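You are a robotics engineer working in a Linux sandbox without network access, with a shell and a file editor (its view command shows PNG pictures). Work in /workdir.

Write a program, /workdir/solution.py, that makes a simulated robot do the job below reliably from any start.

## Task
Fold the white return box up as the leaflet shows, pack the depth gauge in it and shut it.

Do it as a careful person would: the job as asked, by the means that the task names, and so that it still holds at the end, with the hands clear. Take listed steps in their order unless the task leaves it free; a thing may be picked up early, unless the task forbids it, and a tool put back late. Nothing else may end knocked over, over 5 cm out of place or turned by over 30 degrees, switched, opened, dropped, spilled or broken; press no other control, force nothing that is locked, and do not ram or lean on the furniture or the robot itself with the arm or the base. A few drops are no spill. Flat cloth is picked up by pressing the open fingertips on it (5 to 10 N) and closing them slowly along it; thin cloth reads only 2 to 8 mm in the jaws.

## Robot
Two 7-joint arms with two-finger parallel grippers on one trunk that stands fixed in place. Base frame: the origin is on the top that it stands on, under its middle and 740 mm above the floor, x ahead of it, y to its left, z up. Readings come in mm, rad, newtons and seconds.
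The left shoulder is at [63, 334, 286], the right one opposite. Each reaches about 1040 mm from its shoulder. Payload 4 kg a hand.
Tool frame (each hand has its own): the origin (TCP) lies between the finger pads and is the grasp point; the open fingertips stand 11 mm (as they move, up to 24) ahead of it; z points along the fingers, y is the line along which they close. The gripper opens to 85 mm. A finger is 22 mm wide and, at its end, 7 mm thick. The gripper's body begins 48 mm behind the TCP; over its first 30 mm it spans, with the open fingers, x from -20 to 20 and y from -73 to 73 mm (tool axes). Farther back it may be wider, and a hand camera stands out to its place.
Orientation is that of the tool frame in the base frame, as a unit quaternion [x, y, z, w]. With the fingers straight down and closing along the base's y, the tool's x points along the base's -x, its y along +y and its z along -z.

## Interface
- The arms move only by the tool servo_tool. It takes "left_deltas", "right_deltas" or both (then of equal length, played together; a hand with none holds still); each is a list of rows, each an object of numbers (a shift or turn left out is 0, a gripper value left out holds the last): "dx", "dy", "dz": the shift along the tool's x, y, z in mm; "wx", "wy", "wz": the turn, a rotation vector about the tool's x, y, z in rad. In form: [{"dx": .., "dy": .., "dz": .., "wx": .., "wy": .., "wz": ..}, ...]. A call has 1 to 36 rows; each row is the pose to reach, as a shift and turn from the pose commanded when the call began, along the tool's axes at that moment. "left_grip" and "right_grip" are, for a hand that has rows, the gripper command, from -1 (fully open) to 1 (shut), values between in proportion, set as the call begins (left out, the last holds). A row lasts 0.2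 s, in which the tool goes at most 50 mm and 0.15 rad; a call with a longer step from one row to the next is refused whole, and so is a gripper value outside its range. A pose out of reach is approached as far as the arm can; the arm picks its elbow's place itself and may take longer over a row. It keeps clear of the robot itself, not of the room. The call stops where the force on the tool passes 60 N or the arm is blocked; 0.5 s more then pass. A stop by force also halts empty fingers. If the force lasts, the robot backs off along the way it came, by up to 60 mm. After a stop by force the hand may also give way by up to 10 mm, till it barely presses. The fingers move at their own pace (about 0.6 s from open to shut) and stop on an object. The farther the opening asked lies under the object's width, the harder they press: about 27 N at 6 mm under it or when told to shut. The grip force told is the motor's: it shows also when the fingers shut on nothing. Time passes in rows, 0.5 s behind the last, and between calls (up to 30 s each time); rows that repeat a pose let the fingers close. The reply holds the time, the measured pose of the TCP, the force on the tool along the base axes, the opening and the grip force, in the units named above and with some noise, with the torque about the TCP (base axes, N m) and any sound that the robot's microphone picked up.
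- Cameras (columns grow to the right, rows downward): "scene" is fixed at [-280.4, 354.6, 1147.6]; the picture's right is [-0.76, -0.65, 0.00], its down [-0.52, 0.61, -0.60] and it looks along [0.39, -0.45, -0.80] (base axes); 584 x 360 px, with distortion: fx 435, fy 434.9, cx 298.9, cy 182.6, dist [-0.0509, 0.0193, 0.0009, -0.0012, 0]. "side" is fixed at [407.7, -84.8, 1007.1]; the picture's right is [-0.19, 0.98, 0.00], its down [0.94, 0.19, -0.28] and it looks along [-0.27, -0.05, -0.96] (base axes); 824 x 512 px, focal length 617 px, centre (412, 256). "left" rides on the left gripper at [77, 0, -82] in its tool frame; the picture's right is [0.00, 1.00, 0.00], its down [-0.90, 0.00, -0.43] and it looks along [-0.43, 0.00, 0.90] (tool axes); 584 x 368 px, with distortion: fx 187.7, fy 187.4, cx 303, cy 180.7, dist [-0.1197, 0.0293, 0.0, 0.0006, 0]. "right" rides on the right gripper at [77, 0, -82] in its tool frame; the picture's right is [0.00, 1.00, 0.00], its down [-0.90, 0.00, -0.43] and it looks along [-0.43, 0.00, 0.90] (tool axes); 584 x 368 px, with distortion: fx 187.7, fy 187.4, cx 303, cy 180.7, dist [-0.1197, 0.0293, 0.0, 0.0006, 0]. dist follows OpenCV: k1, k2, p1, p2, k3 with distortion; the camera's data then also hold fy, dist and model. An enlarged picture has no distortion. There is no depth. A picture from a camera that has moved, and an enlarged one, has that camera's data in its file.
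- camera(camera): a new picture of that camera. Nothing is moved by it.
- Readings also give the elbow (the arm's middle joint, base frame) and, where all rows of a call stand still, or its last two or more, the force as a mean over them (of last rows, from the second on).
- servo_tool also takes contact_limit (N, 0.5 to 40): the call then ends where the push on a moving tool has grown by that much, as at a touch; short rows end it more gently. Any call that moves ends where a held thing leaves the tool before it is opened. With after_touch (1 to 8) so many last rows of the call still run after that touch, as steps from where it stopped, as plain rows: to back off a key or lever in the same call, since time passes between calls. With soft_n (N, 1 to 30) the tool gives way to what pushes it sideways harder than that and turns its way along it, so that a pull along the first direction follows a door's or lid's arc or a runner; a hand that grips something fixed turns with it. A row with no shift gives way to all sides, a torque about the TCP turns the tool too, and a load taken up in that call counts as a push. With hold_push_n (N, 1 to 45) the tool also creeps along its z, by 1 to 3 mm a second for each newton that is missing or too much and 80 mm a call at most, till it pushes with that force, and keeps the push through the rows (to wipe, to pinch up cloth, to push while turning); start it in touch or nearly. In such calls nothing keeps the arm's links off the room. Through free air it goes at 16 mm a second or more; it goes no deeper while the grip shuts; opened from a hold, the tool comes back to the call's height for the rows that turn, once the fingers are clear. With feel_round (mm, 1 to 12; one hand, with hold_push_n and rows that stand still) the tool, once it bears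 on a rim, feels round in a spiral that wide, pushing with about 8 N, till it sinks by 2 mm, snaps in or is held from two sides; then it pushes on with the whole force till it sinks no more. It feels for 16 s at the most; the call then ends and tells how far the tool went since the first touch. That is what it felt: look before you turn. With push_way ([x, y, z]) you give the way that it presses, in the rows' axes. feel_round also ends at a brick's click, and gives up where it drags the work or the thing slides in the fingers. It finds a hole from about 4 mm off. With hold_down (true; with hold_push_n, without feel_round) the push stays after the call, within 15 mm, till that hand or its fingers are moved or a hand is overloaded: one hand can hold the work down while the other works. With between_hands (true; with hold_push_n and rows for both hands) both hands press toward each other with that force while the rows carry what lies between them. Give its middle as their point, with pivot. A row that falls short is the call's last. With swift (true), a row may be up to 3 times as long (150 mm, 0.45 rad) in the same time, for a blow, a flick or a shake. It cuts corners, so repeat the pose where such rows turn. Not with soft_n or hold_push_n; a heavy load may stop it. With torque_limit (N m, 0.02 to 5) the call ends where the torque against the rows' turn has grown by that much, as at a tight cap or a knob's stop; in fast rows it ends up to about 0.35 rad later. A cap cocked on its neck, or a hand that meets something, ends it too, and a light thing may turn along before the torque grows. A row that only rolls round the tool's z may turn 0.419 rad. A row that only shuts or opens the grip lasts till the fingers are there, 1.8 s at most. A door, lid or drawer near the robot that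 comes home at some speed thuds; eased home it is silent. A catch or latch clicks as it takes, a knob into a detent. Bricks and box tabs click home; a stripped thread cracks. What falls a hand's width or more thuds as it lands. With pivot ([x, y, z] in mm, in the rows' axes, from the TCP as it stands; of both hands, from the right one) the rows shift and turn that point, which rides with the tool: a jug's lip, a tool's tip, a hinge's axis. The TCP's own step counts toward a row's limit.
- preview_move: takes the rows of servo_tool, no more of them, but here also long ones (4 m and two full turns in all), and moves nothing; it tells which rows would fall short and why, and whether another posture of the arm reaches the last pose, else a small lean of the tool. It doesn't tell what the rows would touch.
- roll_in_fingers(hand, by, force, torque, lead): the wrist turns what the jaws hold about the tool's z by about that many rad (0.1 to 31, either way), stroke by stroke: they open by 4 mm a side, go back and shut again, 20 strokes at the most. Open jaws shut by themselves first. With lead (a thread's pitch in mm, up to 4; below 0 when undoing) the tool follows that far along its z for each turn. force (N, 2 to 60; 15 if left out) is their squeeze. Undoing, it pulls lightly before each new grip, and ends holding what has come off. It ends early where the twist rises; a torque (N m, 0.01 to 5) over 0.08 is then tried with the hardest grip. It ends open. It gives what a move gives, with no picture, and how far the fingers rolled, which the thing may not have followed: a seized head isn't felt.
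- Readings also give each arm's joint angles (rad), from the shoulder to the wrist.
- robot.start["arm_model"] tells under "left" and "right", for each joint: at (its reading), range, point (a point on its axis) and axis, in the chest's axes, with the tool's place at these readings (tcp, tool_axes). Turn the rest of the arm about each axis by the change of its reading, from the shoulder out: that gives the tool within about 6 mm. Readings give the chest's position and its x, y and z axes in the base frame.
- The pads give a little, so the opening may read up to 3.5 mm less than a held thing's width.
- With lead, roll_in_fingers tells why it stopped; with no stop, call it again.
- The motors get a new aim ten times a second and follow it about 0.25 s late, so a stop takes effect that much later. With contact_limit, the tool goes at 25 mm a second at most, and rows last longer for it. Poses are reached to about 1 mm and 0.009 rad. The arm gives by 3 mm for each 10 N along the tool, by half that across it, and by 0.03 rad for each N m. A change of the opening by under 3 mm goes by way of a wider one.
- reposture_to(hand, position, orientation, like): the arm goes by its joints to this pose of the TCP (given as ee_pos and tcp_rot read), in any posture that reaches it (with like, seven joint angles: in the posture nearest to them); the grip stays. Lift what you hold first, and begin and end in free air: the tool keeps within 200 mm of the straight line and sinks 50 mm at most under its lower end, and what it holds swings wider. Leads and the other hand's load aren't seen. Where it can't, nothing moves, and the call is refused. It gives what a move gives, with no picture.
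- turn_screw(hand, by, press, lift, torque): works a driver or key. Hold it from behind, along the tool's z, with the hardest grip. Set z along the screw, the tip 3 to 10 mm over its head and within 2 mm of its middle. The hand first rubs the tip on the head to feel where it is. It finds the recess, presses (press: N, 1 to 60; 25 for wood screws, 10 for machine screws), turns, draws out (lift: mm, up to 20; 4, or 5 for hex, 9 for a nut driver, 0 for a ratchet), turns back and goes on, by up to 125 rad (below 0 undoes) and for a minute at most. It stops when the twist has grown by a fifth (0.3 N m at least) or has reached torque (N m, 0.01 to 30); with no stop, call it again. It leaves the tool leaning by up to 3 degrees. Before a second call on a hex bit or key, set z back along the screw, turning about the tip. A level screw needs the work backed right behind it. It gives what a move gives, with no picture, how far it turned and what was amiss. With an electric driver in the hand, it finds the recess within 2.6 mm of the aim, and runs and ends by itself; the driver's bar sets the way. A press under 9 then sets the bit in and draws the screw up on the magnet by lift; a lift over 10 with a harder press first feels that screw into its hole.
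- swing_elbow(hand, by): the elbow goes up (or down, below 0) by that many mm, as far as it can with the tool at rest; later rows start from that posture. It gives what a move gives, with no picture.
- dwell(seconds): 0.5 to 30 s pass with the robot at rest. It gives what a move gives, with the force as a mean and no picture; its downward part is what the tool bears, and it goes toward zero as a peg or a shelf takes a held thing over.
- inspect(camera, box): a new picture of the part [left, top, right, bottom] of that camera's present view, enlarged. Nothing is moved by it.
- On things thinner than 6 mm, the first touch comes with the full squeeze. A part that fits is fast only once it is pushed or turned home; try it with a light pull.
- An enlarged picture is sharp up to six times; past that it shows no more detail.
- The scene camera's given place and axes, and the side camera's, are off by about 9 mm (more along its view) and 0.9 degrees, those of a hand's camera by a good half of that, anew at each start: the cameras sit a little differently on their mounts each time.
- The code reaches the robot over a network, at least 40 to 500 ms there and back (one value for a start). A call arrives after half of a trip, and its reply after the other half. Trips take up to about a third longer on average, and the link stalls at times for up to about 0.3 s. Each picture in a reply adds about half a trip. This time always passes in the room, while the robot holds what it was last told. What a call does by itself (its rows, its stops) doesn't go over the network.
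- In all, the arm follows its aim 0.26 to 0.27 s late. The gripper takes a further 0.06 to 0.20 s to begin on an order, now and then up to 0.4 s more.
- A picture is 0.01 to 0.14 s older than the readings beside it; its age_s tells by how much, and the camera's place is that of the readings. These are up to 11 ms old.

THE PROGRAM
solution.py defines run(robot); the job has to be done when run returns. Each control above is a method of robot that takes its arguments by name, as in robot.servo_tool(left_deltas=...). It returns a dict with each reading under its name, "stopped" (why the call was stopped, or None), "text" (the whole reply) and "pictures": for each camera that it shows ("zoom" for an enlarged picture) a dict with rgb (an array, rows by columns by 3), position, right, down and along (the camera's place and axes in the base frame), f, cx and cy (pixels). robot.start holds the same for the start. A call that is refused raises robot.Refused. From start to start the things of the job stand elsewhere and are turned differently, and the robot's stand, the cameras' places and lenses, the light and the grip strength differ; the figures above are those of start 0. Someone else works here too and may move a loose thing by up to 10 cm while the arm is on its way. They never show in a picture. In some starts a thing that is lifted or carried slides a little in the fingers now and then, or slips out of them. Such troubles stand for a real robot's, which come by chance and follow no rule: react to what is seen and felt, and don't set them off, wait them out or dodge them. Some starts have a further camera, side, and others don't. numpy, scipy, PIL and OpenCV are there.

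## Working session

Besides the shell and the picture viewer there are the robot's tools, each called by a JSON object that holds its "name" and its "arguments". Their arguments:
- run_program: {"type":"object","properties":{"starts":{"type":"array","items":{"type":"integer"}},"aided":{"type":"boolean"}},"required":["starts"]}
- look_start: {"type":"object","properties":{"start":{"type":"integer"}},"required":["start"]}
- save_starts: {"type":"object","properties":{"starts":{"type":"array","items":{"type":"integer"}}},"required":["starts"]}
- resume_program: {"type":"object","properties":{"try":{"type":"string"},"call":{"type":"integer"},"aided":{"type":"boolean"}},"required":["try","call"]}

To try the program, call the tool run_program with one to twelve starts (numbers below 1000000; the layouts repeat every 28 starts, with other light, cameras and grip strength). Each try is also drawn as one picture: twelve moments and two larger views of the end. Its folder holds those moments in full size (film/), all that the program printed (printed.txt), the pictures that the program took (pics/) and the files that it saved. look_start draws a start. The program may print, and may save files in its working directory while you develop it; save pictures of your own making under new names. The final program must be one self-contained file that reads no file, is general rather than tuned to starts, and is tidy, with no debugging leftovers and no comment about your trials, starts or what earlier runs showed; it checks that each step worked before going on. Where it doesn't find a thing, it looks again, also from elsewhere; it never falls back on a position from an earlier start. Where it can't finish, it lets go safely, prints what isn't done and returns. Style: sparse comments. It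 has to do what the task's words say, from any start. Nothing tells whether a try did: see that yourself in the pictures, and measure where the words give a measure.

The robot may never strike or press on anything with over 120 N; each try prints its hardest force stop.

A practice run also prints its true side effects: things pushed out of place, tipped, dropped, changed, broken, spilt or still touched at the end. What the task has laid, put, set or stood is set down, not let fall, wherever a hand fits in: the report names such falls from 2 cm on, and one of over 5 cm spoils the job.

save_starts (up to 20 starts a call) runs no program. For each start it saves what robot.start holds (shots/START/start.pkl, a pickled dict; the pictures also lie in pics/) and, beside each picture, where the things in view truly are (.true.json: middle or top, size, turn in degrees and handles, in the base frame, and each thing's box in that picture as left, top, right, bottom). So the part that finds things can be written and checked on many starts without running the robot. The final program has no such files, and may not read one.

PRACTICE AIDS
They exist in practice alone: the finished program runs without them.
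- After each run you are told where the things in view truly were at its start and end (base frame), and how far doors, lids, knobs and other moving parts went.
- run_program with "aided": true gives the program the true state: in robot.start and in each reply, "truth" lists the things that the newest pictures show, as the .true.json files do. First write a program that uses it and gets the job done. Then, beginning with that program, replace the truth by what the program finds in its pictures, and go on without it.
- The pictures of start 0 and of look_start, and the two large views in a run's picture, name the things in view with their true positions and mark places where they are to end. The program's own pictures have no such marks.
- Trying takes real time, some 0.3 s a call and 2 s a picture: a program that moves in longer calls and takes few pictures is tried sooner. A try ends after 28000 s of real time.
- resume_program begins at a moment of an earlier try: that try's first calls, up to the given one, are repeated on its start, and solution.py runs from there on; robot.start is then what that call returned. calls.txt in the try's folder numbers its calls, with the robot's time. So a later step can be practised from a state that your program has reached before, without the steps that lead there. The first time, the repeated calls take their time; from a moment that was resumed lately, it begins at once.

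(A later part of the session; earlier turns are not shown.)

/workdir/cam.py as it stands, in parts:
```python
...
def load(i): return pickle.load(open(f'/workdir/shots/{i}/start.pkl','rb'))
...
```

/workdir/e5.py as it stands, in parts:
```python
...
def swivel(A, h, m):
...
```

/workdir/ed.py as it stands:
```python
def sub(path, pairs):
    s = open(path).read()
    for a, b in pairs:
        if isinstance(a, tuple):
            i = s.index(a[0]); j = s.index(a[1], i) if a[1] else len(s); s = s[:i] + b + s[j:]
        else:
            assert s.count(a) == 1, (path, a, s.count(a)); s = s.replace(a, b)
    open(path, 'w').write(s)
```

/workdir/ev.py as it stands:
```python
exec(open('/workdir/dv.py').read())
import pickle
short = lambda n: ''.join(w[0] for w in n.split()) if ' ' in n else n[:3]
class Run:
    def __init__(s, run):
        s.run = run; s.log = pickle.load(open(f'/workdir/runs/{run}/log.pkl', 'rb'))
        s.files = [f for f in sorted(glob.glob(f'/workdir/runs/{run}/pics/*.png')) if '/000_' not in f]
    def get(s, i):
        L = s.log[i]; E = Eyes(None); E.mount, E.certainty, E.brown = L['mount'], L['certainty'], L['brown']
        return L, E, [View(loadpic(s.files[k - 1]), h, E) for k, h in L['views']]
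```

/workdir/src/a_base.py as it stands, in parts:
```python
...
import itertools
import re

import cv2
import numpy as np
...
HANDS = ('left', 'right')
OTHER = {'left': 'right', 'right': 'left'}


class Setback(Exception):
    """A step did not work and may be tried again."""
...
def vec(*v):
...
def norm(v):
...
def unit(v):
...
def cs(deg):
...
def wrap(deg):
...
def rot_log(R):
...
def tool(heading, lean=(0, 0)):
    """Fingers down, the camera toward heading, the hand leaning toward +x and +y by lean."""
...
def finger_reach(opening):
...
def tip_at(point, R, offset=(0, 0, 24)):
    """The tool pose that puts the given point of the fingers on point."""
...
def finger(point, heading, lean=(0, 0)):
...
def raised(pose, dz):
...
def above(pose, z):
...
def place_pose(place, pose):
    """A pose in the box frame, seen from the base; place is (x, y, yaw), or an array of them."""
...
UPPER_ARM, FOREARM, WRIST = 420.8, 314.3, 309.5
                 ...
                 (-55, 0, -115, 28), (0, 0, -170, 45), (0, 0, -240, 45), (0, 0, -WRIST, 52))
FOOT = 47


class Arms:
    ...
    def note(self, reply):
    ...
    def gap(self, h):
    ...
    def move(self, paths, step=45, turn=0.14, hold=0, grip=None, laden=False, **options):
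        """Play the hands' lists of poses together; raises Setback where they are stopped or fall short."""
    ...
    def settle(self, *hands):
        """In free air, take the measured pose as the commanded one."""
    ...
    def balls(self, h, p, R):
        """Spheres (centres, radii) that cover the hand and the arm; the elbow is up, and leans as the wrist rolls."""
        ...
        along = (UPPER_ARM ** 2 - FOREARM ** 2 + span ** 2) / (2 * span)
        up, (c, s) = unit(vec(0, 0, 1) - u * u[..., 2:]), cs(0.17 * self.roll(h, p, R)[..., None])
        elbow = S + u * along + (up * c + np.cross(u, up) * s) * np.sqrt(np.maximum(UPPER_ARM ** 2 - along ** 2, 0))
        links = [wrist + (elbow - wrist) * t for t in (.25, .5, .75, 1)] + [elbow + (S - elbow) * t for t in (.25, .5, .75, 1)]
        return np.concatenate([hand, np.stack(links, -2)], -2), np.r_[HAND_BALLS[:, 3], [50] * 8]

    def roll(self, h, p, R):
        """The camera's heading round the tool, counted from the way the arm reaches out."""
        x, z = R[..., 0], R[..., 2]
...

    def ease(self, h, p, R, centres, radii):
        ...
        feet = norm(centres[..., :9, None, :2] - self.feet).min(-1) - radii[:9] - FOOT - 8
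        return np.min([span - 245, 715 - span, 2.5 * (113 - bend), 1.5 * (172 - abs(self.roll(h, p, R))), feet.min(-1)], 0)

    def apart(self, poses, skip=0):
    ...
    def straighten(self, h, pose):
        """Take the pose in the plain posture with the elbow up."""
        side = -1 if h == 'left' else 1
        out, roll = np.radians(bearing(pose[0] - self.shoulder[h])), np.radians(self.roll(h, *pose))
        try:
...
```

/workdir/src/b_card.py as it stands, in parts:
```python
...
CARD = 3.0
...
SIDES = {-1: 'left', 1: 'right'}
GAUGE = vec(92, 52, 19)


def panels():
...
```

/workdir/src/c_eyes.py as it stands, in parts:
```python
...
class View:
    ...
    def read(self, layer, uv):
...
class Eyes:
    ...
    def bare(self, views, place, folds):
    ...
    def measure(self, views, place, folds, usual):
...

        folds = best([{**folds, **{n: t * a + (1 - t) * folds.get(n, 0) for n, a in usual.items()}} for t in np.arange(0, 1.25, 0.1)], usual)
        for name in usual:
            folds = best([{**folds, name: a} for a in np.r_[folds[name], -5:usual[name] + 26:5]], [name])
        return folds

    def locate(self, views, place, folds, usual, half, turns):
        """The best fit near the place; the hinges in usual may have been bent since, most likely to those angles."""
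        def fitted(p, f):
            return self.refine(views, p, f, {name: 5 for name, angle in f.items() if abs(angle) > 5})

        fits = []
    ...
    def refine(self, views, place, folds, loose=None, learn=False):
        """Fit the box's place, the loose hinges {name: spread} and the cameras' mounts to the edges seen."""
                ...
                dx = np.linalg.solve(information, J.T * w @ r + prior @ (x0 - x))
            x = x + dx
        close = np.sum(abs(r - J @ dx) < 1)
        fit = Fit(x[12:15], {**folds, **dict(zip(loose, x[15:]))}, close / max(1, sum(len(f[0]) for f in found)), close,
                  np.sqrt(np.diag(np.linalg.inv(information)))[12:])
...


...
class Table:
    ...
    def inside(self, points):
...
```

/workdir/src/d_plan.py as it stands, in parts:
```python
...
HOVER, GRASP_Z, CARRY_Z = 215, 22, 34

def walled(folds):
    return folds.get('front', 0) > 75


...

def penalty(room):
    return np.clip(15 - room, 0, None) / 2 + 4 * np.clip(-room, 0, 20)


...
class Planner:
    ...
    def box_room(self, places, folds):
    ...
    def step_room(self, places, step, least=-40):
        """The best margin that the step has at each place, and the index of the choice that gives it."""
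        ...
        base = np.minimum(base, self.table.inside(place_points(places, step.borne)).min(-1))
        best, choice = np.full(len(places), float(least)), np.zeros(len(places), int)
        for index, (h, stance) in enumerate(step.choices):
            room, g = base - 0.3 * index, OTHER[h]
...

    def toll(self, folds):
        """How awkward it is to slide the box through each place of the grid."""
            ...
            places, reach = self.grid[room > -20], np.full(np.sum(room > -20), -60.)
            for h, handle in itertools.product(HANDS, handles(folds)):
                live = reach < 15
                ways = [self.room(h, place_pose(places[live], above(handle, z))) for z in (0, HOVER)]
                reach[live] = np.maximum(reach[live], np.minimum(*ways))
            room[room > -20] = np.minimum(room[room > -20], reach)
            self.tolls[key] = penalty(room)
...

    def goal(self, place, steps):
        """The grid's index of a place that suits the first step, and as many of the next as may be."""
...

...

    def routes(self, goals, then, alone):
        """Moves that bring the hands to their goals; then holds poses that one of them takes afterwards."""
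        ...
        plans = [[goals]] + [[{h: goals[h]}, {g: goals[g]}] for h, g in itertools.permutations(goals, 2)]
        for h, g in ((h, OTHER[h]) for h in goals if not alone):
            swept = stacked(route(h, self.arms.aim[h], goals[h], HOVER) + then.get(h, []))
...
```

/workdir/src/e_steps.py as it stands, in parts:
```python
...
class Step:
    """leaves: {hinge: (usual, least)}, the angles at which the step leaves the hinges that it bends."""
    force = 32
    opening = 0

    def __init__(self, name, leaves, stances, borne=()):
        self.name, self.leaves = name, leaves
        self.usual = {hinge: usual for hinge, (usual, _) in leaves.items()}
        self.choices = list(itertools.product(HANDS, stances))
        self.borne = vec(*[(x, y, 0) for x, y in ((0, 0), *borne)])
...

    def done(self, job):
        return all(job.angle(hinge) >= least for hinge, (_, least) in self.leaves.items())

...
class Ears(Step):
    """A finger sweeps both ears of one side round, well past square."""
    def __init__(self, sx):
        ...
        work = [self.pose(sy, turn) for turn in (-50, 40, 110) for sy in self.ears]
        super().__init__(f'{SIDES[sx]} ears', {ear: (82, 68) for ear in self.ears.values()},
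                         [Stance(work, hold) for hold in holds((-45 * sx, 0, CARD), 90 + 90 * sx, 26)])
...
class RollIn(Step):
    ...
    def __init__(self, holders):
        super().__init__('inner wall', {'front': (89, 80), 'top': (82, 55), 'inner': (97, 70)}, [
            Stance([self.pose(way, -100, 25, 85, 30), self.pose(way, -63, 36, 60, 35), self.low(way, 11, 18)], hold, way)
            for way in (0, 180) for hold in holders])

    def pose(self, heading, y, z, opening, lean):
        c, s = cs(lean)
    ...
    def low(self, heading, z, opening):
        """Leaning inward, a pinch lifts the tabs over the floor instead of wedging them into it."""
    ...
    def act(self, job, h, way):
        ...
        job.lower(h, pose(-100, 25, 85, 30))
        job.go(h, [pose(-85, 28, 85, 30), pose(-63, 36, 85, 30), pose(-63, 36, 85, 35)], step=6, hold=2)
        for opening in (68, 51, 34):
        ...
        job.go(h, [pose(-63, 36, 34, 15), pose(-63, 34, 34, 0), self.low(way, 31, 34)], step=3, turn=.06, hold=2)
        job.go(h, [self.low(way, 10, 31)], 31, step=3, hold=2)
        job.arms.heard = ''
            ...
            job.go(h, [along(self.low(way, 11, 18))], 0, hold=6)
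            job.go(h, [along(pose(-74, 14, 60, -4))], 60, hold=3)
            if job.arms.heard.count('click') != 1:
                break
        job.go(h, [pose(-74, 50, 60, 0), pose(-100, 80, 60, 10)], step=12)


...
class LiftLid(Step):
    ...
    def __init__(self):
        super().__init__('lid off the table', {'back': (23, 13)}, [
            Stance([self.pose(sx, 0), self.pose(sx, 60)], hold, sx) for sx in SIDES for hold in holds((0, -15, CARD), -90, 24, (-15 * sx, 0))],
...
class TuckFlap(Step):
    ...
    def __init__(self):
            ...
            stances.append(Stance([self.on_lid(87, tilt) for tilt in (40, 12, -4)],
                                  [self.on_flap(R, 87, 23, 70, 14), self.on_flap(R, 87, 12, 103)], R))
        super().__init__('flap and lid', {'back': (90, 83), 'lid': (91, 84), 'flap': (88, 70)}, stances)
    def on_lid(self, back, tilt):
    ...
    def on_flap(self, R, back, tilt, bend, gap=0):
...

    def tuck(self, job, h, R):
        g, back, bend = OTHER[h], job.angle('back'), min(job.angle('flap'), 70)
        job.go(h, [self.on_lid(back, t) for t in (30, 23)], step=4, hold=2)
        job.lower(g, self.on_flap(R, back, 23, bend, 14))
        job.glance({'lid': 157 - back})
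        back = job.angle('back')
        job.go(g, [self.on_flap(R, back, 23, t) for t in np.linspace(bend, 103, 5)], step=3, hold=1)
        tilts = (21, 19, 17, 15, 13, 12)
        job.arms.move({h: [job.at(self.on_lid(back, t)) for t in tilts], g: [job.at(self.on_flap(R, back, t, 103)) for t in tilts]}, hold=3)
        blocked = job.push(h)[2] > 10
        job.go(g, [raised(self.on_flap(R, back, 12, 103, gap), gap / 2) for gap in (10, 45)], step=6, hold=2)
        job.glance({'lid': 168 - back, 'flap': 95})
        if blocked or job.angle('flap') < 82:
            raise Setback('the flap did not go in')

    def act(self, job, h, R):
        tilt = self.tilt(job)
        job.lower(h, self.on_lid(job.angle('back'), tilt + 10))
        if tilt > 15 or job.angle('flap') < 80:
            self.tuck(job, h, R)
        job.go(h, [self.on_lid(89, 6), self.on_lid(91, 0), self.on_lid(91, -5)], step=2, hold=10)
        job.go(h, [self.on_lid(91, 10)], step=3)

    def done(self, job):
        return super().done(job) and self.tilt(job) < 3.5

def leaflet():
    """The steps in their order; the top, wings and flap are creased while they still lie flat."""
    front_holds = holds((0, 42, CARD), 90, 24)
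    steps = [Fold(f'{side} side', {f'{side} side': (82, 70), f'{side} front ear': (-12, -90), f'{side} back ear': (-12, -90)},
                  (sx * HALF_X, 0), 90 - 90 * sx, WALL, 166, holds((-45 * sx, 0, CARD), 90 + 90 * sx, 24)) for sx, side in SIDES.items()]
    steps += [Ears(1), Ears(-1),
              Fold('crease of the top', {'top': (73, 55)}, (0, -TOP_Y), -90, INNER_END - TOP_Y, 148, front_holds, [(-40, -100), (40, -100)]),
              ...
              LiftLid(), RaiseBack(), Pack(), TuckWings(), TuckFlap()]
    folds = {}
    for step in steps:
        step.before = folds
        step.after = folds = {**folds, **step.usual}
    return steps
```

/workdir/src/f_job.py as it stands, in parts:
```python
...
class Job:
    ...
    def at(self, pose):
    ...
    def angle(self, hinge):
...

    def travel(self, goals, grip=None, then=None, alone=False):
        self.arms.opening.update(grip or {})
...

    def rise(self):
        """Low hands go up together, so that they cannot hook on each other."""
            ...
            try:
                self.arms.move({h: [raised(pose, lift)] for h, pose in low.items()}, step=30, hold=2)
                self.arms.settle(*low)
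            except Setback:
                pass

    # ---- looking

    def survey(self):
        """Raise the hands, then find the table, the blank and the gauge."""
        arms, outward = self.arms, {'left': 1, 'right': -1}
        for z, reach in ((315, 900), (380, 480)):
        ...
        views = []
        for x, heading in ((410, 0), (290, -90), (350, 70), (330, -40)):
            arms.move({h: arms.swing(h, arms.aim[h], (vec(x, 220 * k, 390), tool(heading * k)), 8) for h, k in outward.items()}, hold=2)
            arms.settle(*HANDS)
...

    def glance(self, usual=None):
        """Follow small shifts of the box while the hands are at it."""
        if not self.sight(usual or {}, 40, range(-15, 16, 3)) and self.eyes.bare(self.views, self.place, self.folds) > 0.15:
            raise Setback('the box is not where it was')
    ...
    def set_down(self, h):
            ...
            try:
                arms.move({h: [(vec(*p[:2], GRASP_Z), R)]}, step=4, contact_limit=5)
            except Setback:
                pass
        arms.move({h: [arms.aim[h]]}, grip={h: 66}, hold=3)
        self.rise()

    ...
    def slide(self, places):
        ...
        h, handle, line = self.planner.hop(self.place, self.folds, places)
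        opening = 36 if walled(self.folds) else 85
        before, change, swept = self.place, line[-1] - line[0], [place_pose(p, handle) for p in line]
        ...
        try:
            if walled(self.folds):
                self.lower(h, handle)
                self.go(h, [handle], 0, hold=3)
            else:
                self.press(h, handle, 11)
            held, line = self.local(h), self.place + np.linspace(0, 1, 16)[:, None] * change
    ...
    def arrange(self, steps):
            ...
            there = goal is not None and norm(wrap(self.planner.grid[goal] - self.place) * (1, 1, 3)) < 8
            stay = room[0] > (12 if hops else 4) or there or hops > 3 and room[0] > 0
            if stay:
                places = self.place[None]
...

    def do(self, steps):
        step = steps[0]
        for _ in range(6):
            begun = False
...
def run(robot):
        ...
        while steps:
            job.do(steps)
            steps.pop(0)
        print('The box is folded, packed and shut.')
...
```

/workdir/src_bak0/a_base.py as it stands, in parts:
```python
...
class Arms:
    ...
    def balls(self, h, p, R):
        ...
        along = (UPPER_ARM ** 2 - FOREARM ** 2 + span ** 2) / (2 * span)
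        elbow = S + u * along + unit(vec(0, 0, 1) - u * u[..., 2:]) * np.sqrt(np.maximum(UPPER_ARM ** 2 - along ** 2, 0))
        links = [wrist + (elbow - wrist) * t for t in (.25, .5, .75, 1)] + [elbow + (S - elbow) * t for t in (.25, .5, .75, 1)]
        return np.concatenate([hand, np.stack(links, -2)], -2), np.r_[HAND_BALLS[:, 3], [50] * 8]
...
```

```bash
cd /workdir; cp -r src src_bak1; cat > /tmp/p1.py <<'E'
from ed import sub
sub('src/a_base.py', [
("OTHER = {'left': 'right', 'right': 'left'}\n", "OTHER = {'left': 'right', 'right': 'left'}\nOUTWARD = {'left': 1, 'right': -1}\n"),
("FOOT = 47\n", "FOOT, MAST = 47, 28\n"),
("""cover the hand and the arm; the elbow is up, and leans as the wrist rolls.\"\"\"""", """cover the hand and the arm, with the elbow up.\"\"\""""),
("""        up, (c, s) = unit(vec(0, 0, 1) - u * u[..., 2:]), cs(0.17 * self.roll(h, p, R)[..., None])
        elbow = S + u * along + (up * c + np.cross(u, up) * s) * np.sqrt(np.maximum(UPPER_ARM ** 2 - along ** 2, 0))
""", """        elbow = S + u * along + unit(vec(0, 0, 1) - u * u[..., 2:]) * np.sqrt(np.maximum(UPPER_ARM ** 2 - along ** 2, 0))
"""),
("""        return np.min([span - 245, 715 - span, 2.5 * (113 - bend), 1.5 * (172 - abs(self.roll(h, p, R))), feet.min(-1)], 0)
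""", """        mast = norm(centres[..., 9:, :2]) - radii[9:] - MAST
        return np.min([span - 252, 710 - span, 2.5 * (113 - bend), 1.5 * (172 - abs(self.roll(h, p, R))), feet.min(-1), mast.min(-1)], 0)
"""),
("""    def roll(self, h, p, R):
""", """    def lift_elbow(self, h):
        \"\"\"The elbow drifts aside as the arm works; put it back on top.\"\"\"
        drift = self.balls(h, *self.pose(h))[0][12] - self.state[h + '_elbow']
        if norm(drift) > 45 and drift[2] > 2:
            try:
                self.note(self.robot.swing_elbow(hand=h, by=float(drift[2])))
            except self.robot.Refused:
                pass
            self.settle(h)

    def roll(self, h, p, R):
"""),
("""        side = -1 if h == 'left' else 1
""", """        side = -OUTWARD[h]
"""),
])
sub('src/d_plan.py', [
(("def walled(folds):", "def penalty"), '''def walls(folds):
    """The points of standing walls that a hand can pinch, with the hand's heading."""
    sides = [(84 * sx, 0, 90) for sx, side in SIDES.items() if folds.get(f'{side} side', 0) > 65]
    return [(x, -58, 0) for x in (0, -35, 35) if folds.get('front', 0) > 75] + sides


def handles(folds):
    """Poses that slide the box, by a wall or else by pressing on a panel, and the least radius that they can turn it on."""
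    panels = (0, 0, 0, 150), (0, 0, 90, 150), (0, 157, 0, 140), (0, 157, 90, 140), (101, 0, 0, 60), (-101, 0, 0, 60), (0, -126, 90, 80), (0, 229, 90, 60)
    return ([(finger((x, y, 14), heading + k), 0) for x, y, heading in walls(folds) for k in (0, 180)] or
            [(tip_at((x, y, CARD), tool(heading + k), (0, 0, finger_reach(85))), radius) for x, y, heading, radius in panels for k in (0, 180)])


'''),
("""        best, choice = np.full(len(places), float(least)), np.zeros(len(places), int)
""", """        if step.sequel:
            base = np.minimum(base, self.step_room(places, step.sequel, least)[0])
        best, choice = np.full(len(places), float(least)), np.zeros(len(places), int)
"""),
(("    def toll(self, folds):", "    def goal("), '''    def handle_room(self, h, places, handle, radius):
        pose = place_pose(places, handle)
        room = np.minimum(self.room(h, pose), self.room(h, place_pose(places, above(handle, HOVER))) + 5)
        return np.minimum(room, self.table.inside(pose[0]) - 55) if radius else room

    def toll(self, folds):
        """How awkward it is to slide the box through each place of the grid."""
        key = (*(folds.get(n, 0) > 30 for n in ('left front ear', 'flap', 'back')), *walls(folds))
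        if key not in self.tolls:
            room = self.box_room(self.grid, folds)
            places, reach = self.grid[room > -20], np.full(np.sum(room > -20), -60.)
            for (handle, radius), h in itertools.product(handles(folds), HANDS):
                live = reach < 15
                reach[live] = np.maximum(reach[live], self.handle_room(h, places[live], handle, radius))
            room[room > -20] = np.minimum(room[room > -20], reach)
            self.tolls[key] = penalty(room)
        return self.tolls[key]

'''),
("""            for h, handle in itertools.product(HANDS, handles(folds)):
                ends = place_pose(line[[0, -1]], above(handle, HOVER))
                room = min(self.room(h, place_pose(line, handle)).min(), self.room(h, ends).min() + 5)
                options.append((k + 2 * min(room, 5) + min(room, 40) / 50 - 2 * max(0, loss - 4), h, handle, line))
""", """            for (handle, radius), h in itertools.product(handles(folds), HANDS):
                room = self.handle_room(h, line, handle, radius).min()
                slip = radius * np.radians(abs(change[2])) - norm(np.diff(place_pose(line, handle)[0], axis=0)).sum()
                options.append((k + 2 * min(room, 5) + min(room, 40) / 50 - 2 * max(0, loss - 4) - max(0, slip) / 4, h, handle, line))
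"""),
])
sub('src/e_steps.py', [
("""    force = 32
    opening = 0

    def __init__(self, name, leaves, stances, borne=()):
""", """    force = 32
    opening = 0
    sequel = None  # a step that has to follow without the box being moved
    movable = True

    def __init__(self, name, leaves, stances, borne=()):
"""),
("""def leaflet():
""", """def chain(steps, folds):
    for step in steps:
        step.before = folds
        step.after = folds = {**folds, **step.usual}


def leaflet():
"""),
("""    folds = {}
    for step in steps:
        step.before = folds
        step.after = folds = {**folds, **step.usual}
    return steps
""", """    steps[-2].sequel, steps[-1].movable = steps[-1], False
    chain(steps, {})
    return steps
"""),
("""(-12, -90), f'{side} back ear': (-12, -90)},""", """(-25, -90), f'{side} back ear': (-25, -90)},"""),
])
sub('src/f_job.py', [
(("    def travel(self", "    def rise("), '''    def travel(self, goals, grip=None, then=None):
        arms = self.arms
        arms.opening.update(grip or {})
        for attempt in range(3):
            try:
                for leg in self.planner.routes(goals, then or {}):
                    arms.move(leg, hold=2)
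                    arms.settle(*leg)
                    for h in leg:
                        arms.lift_elbow(h)
                return
            except Setback:
                if all(norm(arms.aim[h][0] - p) + 100 * norm(rot_log(arms.aim[h][1].T @ R)) < 25 for h, (p, R) in goals.items()):
                    return
                if attempt:
                    self.home()
                for h in HANDS:
                    arms.lift_elbow(h)
        raise Setback('the hands could not get there')

    def home(self):
        """Bring both arms up to their plain postures."""
        arms = self.arms
        for z, reach in ((315, 900), (380, 480)):
            ups = {}
            for h, (p, R) in arms.aim.items():
                S = arms.shoulder[h]
                ups[h] = [(vec(*(S + (p - S) * min(1, reach / norm((p - S)[:2])))[:2], max(z, p[2])), R)]
            with suppress(Setback):
                arms.move(ups)
        for h in 2 * sorted(HANDS, key=lambda h: -OUTWARD[h] * arms.aim[h][0][1]):
            spot = vec(410, 220 * OUTWARD[h], 390)
            with suppress(Setback):
                if norm(arms.aim[h][0] - spot) > 10:
                    arms.straighten(h, (spot, tool(0)))

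'''),
("""            try:
                self.arms.move({h: [raised(pose, lift)] for h, pose in low.items()}, step=30, hold=2)
                self.arms.settle(*low)
            except Setback:
                pass
""", """            with suppress(Setback):
                self.arms.move({h: [raised(pose, lift)] for h, pose in low.items()}, step=30, hold=2)
                self.arms.settle(*low)
"""),
(("        arms, outward = self.arms, {'left'", "        for x, heading in ((410"), """        arms, views = self.arms, []
        self.home()
"""),
("for h, k in outward.items()}", "for h, k in OUTWARD.items()}"),
("""            try:
                arms.move({h: [(vec(*p[:2], GRASP_Z), R)]}, step=4, contact_limit=5)
            except Setback:
                pass
""", """            with suppress(Setback):
                arms.move({h: [(vec(*p[:2], GRASP_Z), R)]}, step=4, contact_limit=5)
"""),
("opening = 36 if walled(self.folds) else 85", "opening = 36 if walls(self.folds) else 85"),
("            if walled(self.folds):\n", "            if walls(self.folds):\n"),
("self.press(h, handle, 11)", "self.press(h, handle, 18)"),
("or there or hops > 3 and room[0] > 0\n", "or there or hops > 3 and room[0] > 0 or not step.movable\n"),
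("""    def do(self, steps):
        step = steps[0]
""", """    def reorder(self, steps):
        \"\"\"Of a left step and its right twin, take first the one that suits the box's place.\"\"\"
        if len(steps) > 1 and steps[0].name.replace('left', 'right') == steps[1].name:
            left, right = (self.planner.step_room(self.place[None], step)[0][0] for step in steps[:2])
            if left < min(right, 12):
                before, steps[:2] = steps[0].before, steps[1::-1]
                chain(steps, before)

    def do(self, steps):
        step = steps[0]
"""),
("""            job.do(steps)
""", """            job.reorder(steps)
            job.do(steps)
"""),
])
sub('src/e_steps.py', [("steps += [Ears(1), Ears(-1),", "steps += [Ears(-1), Ears(1),")])
sub('src/d_plan.py', [("def routes(self, goals, then, alone):", "def routes(self, goals, then):"), ("for h, g in ((h, OTHER[h]) for h in goals if not alone):", "for h, g in ((h, OTHER[h]) for h in goals):")])
sub('src/a_base.py', [("import re\n", "import re\nfrom contextlib import suppress\n"),
("""            try:
                self.note(self.robot.swing_elbow(hand=h, by=float(drift[2])))
            except self.robot.Refused:
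                pass
""", """            with suppress(self.robot.Refused):
                self.note(self.robot.swing_elbow(hand=h, by=float(drift[2])))
""")])
E
python3 /tmp/p1.py; grep -n "alone\|walled" src/*.py; cat > /tmp/el.py <<'E'
exec(open('/workdir/e5.py').read().split("if __name__")[0])
for run in ('060_start24','060_start2','060_start20'):
    M = pickle.load(open(f'runs/{run}/moves.pkl', 'rb'))
    class R: start = cam.load(int(run.split('start')[1]) % 28)
    A = Arms(R); D=[]
    for m in M[4:]:
        if 'left_elbow' not in m: continue
        for h in HANDS:
            s = swivel(A,h,m); d = A.balls(h,*A.pose(h))[0][12]-m[h+'_elbow']; D.append((s[0], norm(d), d[2]))
    D=np.array(D)
    for lo,hi in ((0,2),(2,5),(5,10),(10,15),(15,25),(25,45),(45,100)):
        k=(abs(D[:,0])>=lo)&(abs(D[:,0])<hi)
        if k.any(): print(run,lo,hi,k.sum(),np.percentile(D[k,1],[5,50,95]).round(),np.percentile(D[k,2],[5,50,95]).round(1))
E
python3 /tmp/el.py
```

```text
060_start24 0 2 143 [2. 5. 9.] [-1.9  1.2  2.4]
060_start24 2 5 48 [13. 17. 24.] [-1.6  0.2  2.9]
060_start24 5 10 40 [28. 39. 50.] [-0.2  2.6  4.6]
060_start24 10 15 63 [43. 61. 72.] [-1.4  6.2  9.9]
060_start24 15 25 167 [ 70.  95. 115.] [ 8.3 15.2 23.4]
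060_start24 25 45 208 [118. 151. 183.] [23.5 39.4 57.7]
060_start24 45 100 1 [296. 296. 296.] [141.9 141.9 141.9]
060_start2 0 2 79 [2. 3. 6.] [-1.6  2.1  2.1]
060_start2 2 5 60 [ 9. 16. 26.] [-1.2  0.7  2.3]
060_start2 5 10 107 [26. 30. 50.] [-0.4  1.   4.9]
060_start2 10 15 49 [53. 58. 72.] [ 3.3  6.2 10.3]
060_start2 15 25 133 [ 77.  96. 116.] [ 9.8 16.5 23.9]
060_start2 25 45 142 [110. 156. 221.] [22.7 41.7 81.6]
060_start2 45 100 60 [224. 252. 312.] [ 82.1 103.7 157.9]
060_start20 0 2 162 [2. 5. 9.] [-2.   0.3  2.6]
060_start20 2 5 44 [ 7. 14. 24.] [-2.   0.3  2.2]
060_start20 5 10 116 [24. 33. 47.] [-0.2  2.7  5.1]
060_start20 10 15 21 [55. 61. 73.] [1.1 5.8 8.6]
060_start20 15 25 164 [ 75. 103. 129.] [ 9.8 19.4 26.8]
060_start20 25 45 306 [114. 150. 224.] [25.8 44.  85.2]
060_start20 45 100 105 [193. 230. 249.] [ 73.4  91.6 118.5]
```

```bash
cd /workdir; cat > /tmp/tr.py <<'E'
exec(open('/workdir/ev.py').read())
for run in sys.argv[1:]:
    r = Run(run); last = {}
    for i, L in enumerate(r.log):
        tf = {k: round(v) for k, v in L['truth'][1].items()}
        ch = {short(k): v for k, v in tf.items() if abs(v - last.get(k, 0)) > 2}
        if ch: print(run[-7:], i, ch); last.update({k: v for k, v in tf.items() if short(k) in ch})
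E
python3 /tmp/tr.py 060_start24 060_start2 060_start20 | cut -c1-150
```

```text
start24 10 {'lfe': -27, 'ls': 81, 'lbe': -27}
start24 13 {'rfe': -13, 'rs': 79, 'rbe': -13}
start24 16 {'rfe': 83, 'rs': 76, 'rbe': 83}
start24 23 {'lfe': 82, 'lbe': 81}
start24 26 {'inn': 7, 'top': 71}
start24 29 {'top': 62, 'fro': 44, 'ls': 78}
start24 32 {'rs': 79, 'top': 72, 'fro': 48, 'ls': 81}
start24 35 {'inn': 39, 'top': 66, 'fro': 52}
start24 38 {'rfe': 90, 'rs': 88, 'inn': 97, 'top': 82, 'fro': 89, 'lfe': 90, 'ls': 88}
start24 41 {'lw': 63}
start24 44 {'rw': 61}
start24 49 {'fla': 67}
start24 52 {'bac': 25}
start24 55 {'bac': 46, 'lid': 14, 'lbe': 84}
start24 60 {'rbe': 89, 'bac': 89, 'rw': 84, 'lid': 52, 'lw': 85, 'lbe': 89}
start24 62 {'lid': 64}
start24 63 {'lid': 76, 'fla': 97}
start24 64 {'rw': 87, 'lid': 92, 'fla': 88}
_start2 12 {'lfe': -25, 'ls': 81, 'lbe': -25}
_start2 15 {'rfe': -21, 'rs': 80, 'rbe': -21}
_start2 18 {'rfe': 82, 'rbe': 83}
_start2 20 {'lfe': -22, 'ls': 76}
_start2 23 {'lfe': -19, 'lbe': -21}
_start2 33 {'lfe': 82, 'ls': 79, 'lbe': 83}
_start2 36 {'inn': 5, 'top': 73}
_start2 39 {'top': 66, 'fro': 42}
_start2 42 {'inn': 97, 'top': 82, 'fro': 89, 'lfe': 90, 'rfe': 90, 'rs': 88, 'ls': 88}
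_start2 47 {'lw': 60}
_start2 50 {'rw': 62}
_start2 53 {'fla': 70}
_start2 56 {'bac': 24}
_start2 59 {'bac': 46, 'lid': 14}
_start2 64 {'bac': 49, 'lid': 23, 'lbe': 86}
start20 6 {'lbe': -23, 'ls': 81, 'lfe': -23}
start20 9 {'rfe': -25, 'rs': 81, 'rbe': -25}
start20 12 {'rfe': 82, 'rs': 78, 'rbe': 84}
start20 14 {'rbe': 70}
start20 20 {'lbe': 82, 'ls': 78, 'lfe': 81}
start20 23 {'top': 72, 'inn': 8}
start20 26 {'top': 61, 'fro': 46}
start20 29 {'rfe': 90, 'rs': 89, 'top': 83, 'fro': 89, 'inn': 96, 'ls': 89, 'lfe': 90}
start20 32 {'top': 88, 'inn': 91}
start20 35 {'lw': 63}
start20 38 {'rw': 7}
start20 41 {'rw': 60}
start20 46 {'fla': 70}
start20 49 {'lid': 16, 'rbe': 74}
start20 52 {'lid': 11, 'rbe': 84, 'bac': 17}
start20 55 {'lid': 16, 'bac': 43}
start20 60 {'lw': 85, 'lid': 52, 'rbe': 89, 'lbe': 89, 'bac': 89, 'rw': 85}
start20 62 {'lw': 63, 'lid': 34, 'rbe': 85, 'lbe': 85, 'bac': 49, 'rw': 60}
start20 63 {'bac': 46}
start20 66 {'bac': 71}
start20 67 {'bac': 45}
start20 69 {'lw': 86, 'lid': 59, 'rbe': 89, 'lbe': 89, 'bac': 84, 'rw': 86}
start20 71 {'lid': 66, 'bac': 88}
start20 72 {'fla': 91, 'lid': 76}
start20 73 {'top': 91, 'inn': 88}
start20 77 {'fla': 86, 'lid': 80, 'bac': 85}
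start20 85 {'fla': 90, 'lid': 77, 'top': 95, 'inn': 84, 'bac': 88}
start20 87 {'fla': 86, 'lid': 80, 'bac': 85}
```

```bash
cd /workdir; sed -n 1,53p runs/060_start20/printed.txt | cut -c1-200; python3 mb.py 060_start20 47 52 | cut -c1-170; python3 mb.py 060_start20 37 38 | cut -c1-170
```

```text
  gauge 724,372,132 -> 200,-150,90
   stop row 3 (left hand): the held thing left the tool 1,2,3 -1,-0,1 slide rise
  > 495,168,121
0 LEFT SIDE t173 496,169,121 r3 r29
  L6   ls 78/81 
1 RIGHT SIDE t230 496,168,121 l0 r30
  L9   rs 81/81 
2 RIGHT EARS t279 500,166,122 l0 r30
  L12   rfe 81/82 rbe 84/84 
  > 396,152,145
  > 375,149,153
3 LEFT EARS t400 375,149,153 l1 r30
   REACH ['right hand out of reach, approached as far as the arm can: row 27 (row 27: the arm would meet the other arm; short by 4.0 mm and 0.017 rad)']
left ears: a pose was out of reach
3 LEFT EARS t418 375,149,153 l1 r30
  L20   lbe 80/82 lfe 82/81 
4 TOP t462 374,148,153 l1 r13
  L23   top 79/72 
5 FRONT WALL t527 374,145,153 l1 r13
  L26   fro 46/46 
6 INNER WALL t575 374,145,153 l4 r14
   stop row 5 (left hand): the held thing left the tool 1,-1,4 -1,-1,2 do act
   stop row 3 (left hand): the held thing left the tool 0,-1,1 -1,0,3 do act
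   heard click, click
  L29   top -5/83 fro 98/89 inn 105/96 
6 INNER WALL t626 373,144,153 l4 r13
  L30   top -5/83 
  L31n   top -5/83 
  L32   top 82/88 fro 89/89 inn 97/91 
7 LEFT WING t676 373,145,153 r3 r26
  L35   lw 61/63 
8 RIGHT WING t730 373,144,153 l0 r30
  L38   rw 0/7 
8 RIGHT WING t779 376,142,152 l0 r30
  L41  [-0.3  2.1  0.6] rw 57/60 
  > 360,178,180
9 FLAP t868 360,178,180 r3 r29
  L46   fla 67/70 
10 LID OFF THE TABLE t916 360,179,180 r5 r21
  L49   lid 0/16 bac 12/1 
10 LID OFF THE TABLE t953 361,178,181 r5 r21
  L50   lid 0/16 
  L51n   lid 0/16 
  L52   rbe 70/84 bac 27/17 
11 BACK WALL t991 361,179,180 r3 r29
  L53   rbe 70/84 
  L54n   rbe 70/84 
  L55   lid 13/16 rbe 70/84 bac 46/43 
12 DEPTH GAUGE t1032 360,178,180 l1 r30
  L56n   rbe 70/84 
  gauge 200,-150,90 -> 361,184,-180
  L57   rbe 70/84 
13 WINGS t1086 361,180,181 l0 r30
370 lower l -1,-18,41 o0 F -1,0,0 | r -77,151,199 o40 F -1,0,0  
371 lower l -1,-17,12 o0 F 0,-0,-0 | r -77,151,199 o40 F -0,0,-0  
372 press l -1,-17,7 o0 F 2,-5,27 | r -77,151,199 o40 F -0,-0,0  
373 press l -1,-17,7 o0 F 1,-1,26 | r -77,151,199 o40 F -0,0,0  
376 lower l -1,-17,7 o0 F 1,-1,26 | r -75,151,44 o40 F 1,-0,0  
377 lower l -1,-17,7 o0 F 1,-1,26 | r -76,150,12 o40 F -0,-0,0  
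378 act l -1,-17,7 o0 F 0,-1,26 | r -78,148,13 o3 F 1,-1,2  
379 act l -2,-19,11 o0 F 0,-5,37 | r -82,103,80 o4 F -1,8,-6  
380 act l -1,-17,8 o0 F 0,-2,30 | r -78,132,55 o3 F 1,-4,-7  
381 act l -0,-17,7 o0 F 0,-2,26 | r -79,133,58 o40 F 0,-0,-1  
382 rise l 3,-16,193 o0 F 0,0,1 | r -80,132,253 o40 F 0,0,0  
385 travel l -1,-16,192 o0 F -0,-0,-0 | r -78,151,197 o40 F -1,0,0  
388 lower l 1,-15,41 o0 F -0,-0,-0 | r -78,151,197 o40 F 0,0,-1  
389 lower l -1,-14,12 o0 F -0,-0,-0 | r -78,151,197 o40 F 0,0,0  
390 press l -0,-14,7 o0 F 4,-1,26 | r -78,151,197 o40 F -0,0,-0  
391 press l -0,-14,7 o0 F 2,0,24 | r -78,151,197 o40 F -0,0,0  
394 lower l -0,-14,7 o0 F 2,0,24 | r -79,149,43 o40 F -0,0,-1  
395 lower l -0,-14,7 o0 F 2,0,24 | r -79,149,13 o40 F 0,0,1  
396 act l -1,-14,7 o0 F 0,1,23 | r -79,148,12 o3 F 0,0,1  
397 act l -1,-17,10 o0 F 2,-4,32 | r -81,100,81 o3 F -2,8,-5  
398 act l -1,-15,7 o0 F 1,-1,24 | r -77,130,56 o3 F 0,-4,-5  
399 act l -1,-15,7 o0 F 0,-0,23 | r -77,129,58 o40 F 0,-0,-1  
400 rise l 2,-16,194 o0 F 0,0,1 | r -80,132,252 o40 F 1,-0,1  
0,0 0 {'fla': 70, 'lw': 63, 'lid': 0, 'top': 89, 'fro': 89, 'inn': 90, 'bac': 0, 'rw': 60}
0,0 0 {'fla': 70, 'lw': 63, 'lid': 0, 'top': 89, 'fro': 89, 'inn': 90, 'bac': 0, 'rw': 60}
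0,0 0 {'fla': 70, 'lw': 63, 'lid': 16, 'top': 89, 'fro': 89, 'inn': 90, 'bac': 1, 'rw': 60}
0,0 0 {'fla': 70, 'lw': 63, 'lid': 16, 'top': 89, 'fro': 89, 'inn': 90, 'bac': 1, 'rw': 60}
0,-1 0 {'fla': 70, 'lw': 63, 'lid': 16, 'top': 89, 'fro': 89, 'inn': 90, 'bac': 1, 'rw': 60}
1,-1 0 {'fla': 69, 'lw': 63, 'lid': 11, 'top': 88, 'fro': 89, 'inn': 91, 'bac': 17, 'rw': 60}
299 lower l 126,150,35 o0 F -1,-0,-1 | r -38,149,6 o0 F 4,4,26  
300 lower l 127,149,6 o0 F 0,-0,-0 | r -38,149,6 o0 F 3,2,26  
301 prise l 119,148,0 o0 F 6,-1,5 | r -38,149,6 o0 F 3,3,26  
302 prise l 118,147,0 o0 F 12,2,6 | r -40,149,6 o0 F 1,2,26  
303 prise l 118,147,0 o0 F 13,1,6 | r -40,149,6 o0 F 1,2,26  
304 prise l 116,147,0 o0 F 12,1,4 | r -41,148,6 o0 F -1,2,25  
305 prise l 113,146,12 o0 F 13,-1,-0 | r -43,148,6 o0 F -3,1,25  
306 prise l 127,148,1 o0 F -0,-0,1 | r -43,148,6 o0 F -2,1,25  
307 act l 78,148,22 o0 F 0,0,0 | r -43,148,6 o0 F -3,1,25  
308 act l 127,148,16 o0 F 0,0,0 | r -43,148,6 o0 F -3,1,25  
309 rise l 126,147,215 o0 F 0,-0,0 | r -40,151,194 o0 F 0,0,0  
0,0 0 {'fla': 0, 'lw': 63, 'lid': 0, 'top': 88, 'fro': 89, 'inn': 91, 'bac': 0, 'rw': 0}
-4,-0 -1 {'fla': 0, 'lw': 63, 'lid': 0, 'top': 88, 'fro': 89, 'inn': 91, 'bac': 0, 'rw': 7}
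```

```bash
cd /workdir; cat > /tmp/p2.py <<'E'
from ed import sub
sub('src/a_base.py', [("by=float(drift[2])))", "by=float(drift[2] + 3)))")])
sub('src/b_card.py', [("GAUGE = vec(92, 52, 19)\n", "GAUGE = vec(92, 52, 19)\nSQUARE = 96  # no hinge stays bent farther than this\n")])
sub('src/c_eyes.py', [
("""        folds = best([{**folds, **{n: t * a + (1 - t) * folds.get(n, 0) for n, a in usual.items()}} for t in np.arange(0, 1.25, 0.1)], usual)
        for name in usual:
            folds = best([{**folds, name: a} for a in np.r_[folds[name], -5:usual[name] + 26:5]], [name])
""", """        blends = [{n: min(SQUARE, t * a + (1 - t) * folds.get(n, 0)) for n, a in usual.items()} for t in np.arange(0, 1.25, 0.1)]
        folds = best([{**folds, **blend} for blend in blends], usual)
        for name, a in usual.items():
            folds = best([{**folds, name: b} for b in np.r_[folds[name], min(-5, a - 15):min(SQUARE, a + 26):5]], [name])
"""),
("""            return self.refine(views, p, f, {name: 5 for name, angle in f.items() if abs(angle) > 5})
""", """            return self.refine(views, p, f, {name: 5 for name in {*usual, 'back', 'lid'} if abs(f.get(name, 0)) > 5})
"""),
("""            x = x + dx
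""", """            x = x + dx
            x[15:] = np.minimum(x[15:], SQUARE)
"""),
])
sub('src/e_steps.py', [
("{ear: (82, 68) for ear", "{ear: (82, 75) for ear"),
("{'front': (89, 80), 'top': (82, 55), 'inner': (97, 70)}", "{'front': (89, 80), 'top': (82, 0), 'inner': (96, 0)}"),
("self.pose(way, -63, 36, 60, 35), self.low(way, 11, 18)]", "self.pose(way, -63, 36, 60, 42), self.low(way, 11, 18)]"),
("""            for way in (0, 180) for hold in holders])
""", """            for way in (0, 180) for hold in holders])
        self.clicks, self.shut = 0, False
"""),
(("        job.go(h, [pose(-85, 28, 85, 30)", "        job.go(h, [self.low(way, 10, 31)]"), """        job.go(h, [pose(-85, 28, 85, 30), pose(-63, 36, 85, 30), pose(-62, 36, 85, 42)], step=6, hold=2)
        for opening in (70, 58, 46, 34):
            job.go(h, [pose(-62, 36, opening, 42)], opening, hold=1)
        job.go(h, [pose(-63, 36, 34, 15), pose(-63, 34, 34, 0), self.low(way, 31, 34)], step=3, turn=.06, hold=2)
"""),
("""            job.go(h, [along(pose(-74, 14, 60, -4))], 60, hold=3)
            if job.arms.heard.count('click') != 1:
                break
        job.go(h, [pose(-74, 50, 60, 0), pose(-100, 80, 60, 10)], step=12)
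""", """            self.shut = job.arms.gap(h) < 15
            job.go(h, [along(pose(-74, 14, 60, -4))], 60, hold=3)
            if job.arms.heard.count('click') != 1:
                break
        job.go(h, [pose(-74, 50, 60, 0), pose(-100, 80, 60, 10)], step=12)

    def done(self, job):
        \"\"\"Only the locked tabs keep the front wall upright, and with it the sides and their ears.\"\"\"
        locked = self.shut and super().done(job)
        if locked:
            job.folds.update(self.usual, **{f'{side} {part}': 89 for side in HANDS for part in ('side', 'front ear')})
        return locked
"""),
("        self.clicks, self.shut = 0, False\n", "        self.shut = False\n"),
("{'back': (23, 13)}", "{'back': (23, 13), 'lid': (0, -90)}"),
(("    def tuck(self", "    def done(self, job):\n        return super().done(job) and self.tilt"), '''    def tuck(self, job, h, R):
        g, back, bend, tilt = OTHER[h], job.angle('back'), min(job.angle('flap'), 70), min(self.tilt(job), 23)
        job.go(h, [self.on_lid(back, t) for t in (tilt + 7, tilt)], step=4, hold=2)
        job.lower(g, self.on_flap(R, back, tilt, bend, 14))
        job.folds['lid'] = 180 - back - tilt
        job.glance()
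        back = max(job.angle('back'), 89)
        job.go(g, [self.on_flap(R, back, tilt, b) for b in np.linspace(bend, 113, 5)], step=3, hold=1)
        stages = list(zip(np.linspace(tilt, 12, 7)[1:], (113, 113, 113, 113, 111, 105)))
        job.arms.move({h: [job.at(self.on_lid(back, t)) for t, _ in stages],
                       g: [job.at(self.on_flap(R, back, *stage)) for stage in stages]}, hold=3)
        job.go(g, [raised(self.on_flap(R, back, 12, 103, gap), gap / 2) for gap in (10, 45)], step=6, hold=2)

    def act(self, job, h, R):
        job.lower(h, self.on_lid(job.angle('back'), self.tilt(job) + 10))
        if self.tilt(job) > 9:
            self.tuck(job, h, R)
        job.go(h, [self.on_lid(89, 7)], step=2, hold=2)
        if job.push(h)[2] > 13:
            raise Setback('the flap stands on the wall')
        job.go(h, [self.on_lid(91, 0), self.on_lid(91, -5)], step=2, hold=10)
        job.go(h, [self.on_lid(91, 10)], step=3)

'''),
("self.on_flap(R, 87, 12, 103)], R))", "self.on_flap(R, 87, 12, 105)], R))"),
])
sub('src/f_job.py', [
('''    def glance(self, usual=None):''', '''    def glance(self):'''),
("self.sight(usual or {}, 40,", "self.sight({}, 40,"),
])
E
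python3 /tmp/p2.py; cat > e10.py <<'E'
"""Replay the looks of runs with the present locate, carrying the folds along."""
exec(open('/workdir/ev.py').read())
ST = leaflet()
for spec in sys.argv[1:]:
    run, *rng = spec.split(':'); r = Run(run); a, b = (int(rng[0]), int(rng[1])) if rng else (0, len(r.log)); folds = dict(r.log[a - 1]['truth'][1]) if a else {}
    for i in range(a, min(b, len(r.log))):
        L, E, V = r.get(i); tp, tf = L['truth']; usual = L['usual']
        if L['near'] and usual: folds.update({k: v for k, v in usual.items()}); usual = {}
        if usual: usual = [s for s in ST if next(iter(s.usual)) == next(iter(usual)) and set(usual) <= set(s.usual) and abs(s.usual[next(iter(usual))] - usual[next(iter(usual))]) < 3][0].usual
        t = time.time(); fit = E.locate(V, L['before'][0], folds, usual, L['half'], L['turns']); bare = E.bare(V, fit.place, fit.folds)
        ok = fit.count >= 40 and fit.share > .18 and bare < .1
        if ok: folds = fit.folds
        e = wrap(fit.place - tp); bad = ['%s %.0f/%.0f' % (short(n), fit.folds.get(n, 0), x) for n, x in tf.items() if abs(fit.folds.get(n, 0) - x) > 12 or n in usual]
        if usual or not ok or abs(e).max() > 2 or bad: print(run[-7:], i, 'n' * L['near'], '' if ok else 'FAILED', e.round(1), 'sh %.2f b %.2f' % (fit.share, bare), *bad, '%.0fs' % (time.time() - t), flush=True)
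        if 'inner' in usual and fit.folds['front'] > 80: folds.update(usual, **{f'{side} {part}': 89 for side in HANDS for part in ('side', 'front ear')})
E
export OMP_NUM_THREADS=1; (python3 e10.py 060_start2:0:65 > /tmp/a.txt 2>&1 &) ; python3 e10.py 060_start24 060_start20:0:74; cat /tmp/a.txt
```

```text
Traceback (most recent call last):
  File "/workdir/e10.py", line 9, in <module>
    if usual: usual = [s for s in ST if next(iter(s.usual)) == next(iter(usual)) and set(usual) <= set(s.usual) and abs(s.usual[next(iter(usual))] - usual[next(iter(usual))]) < 3][0].usual
                                        ~~~~^^^^^^^^^^^^^^^
StopIteration
```

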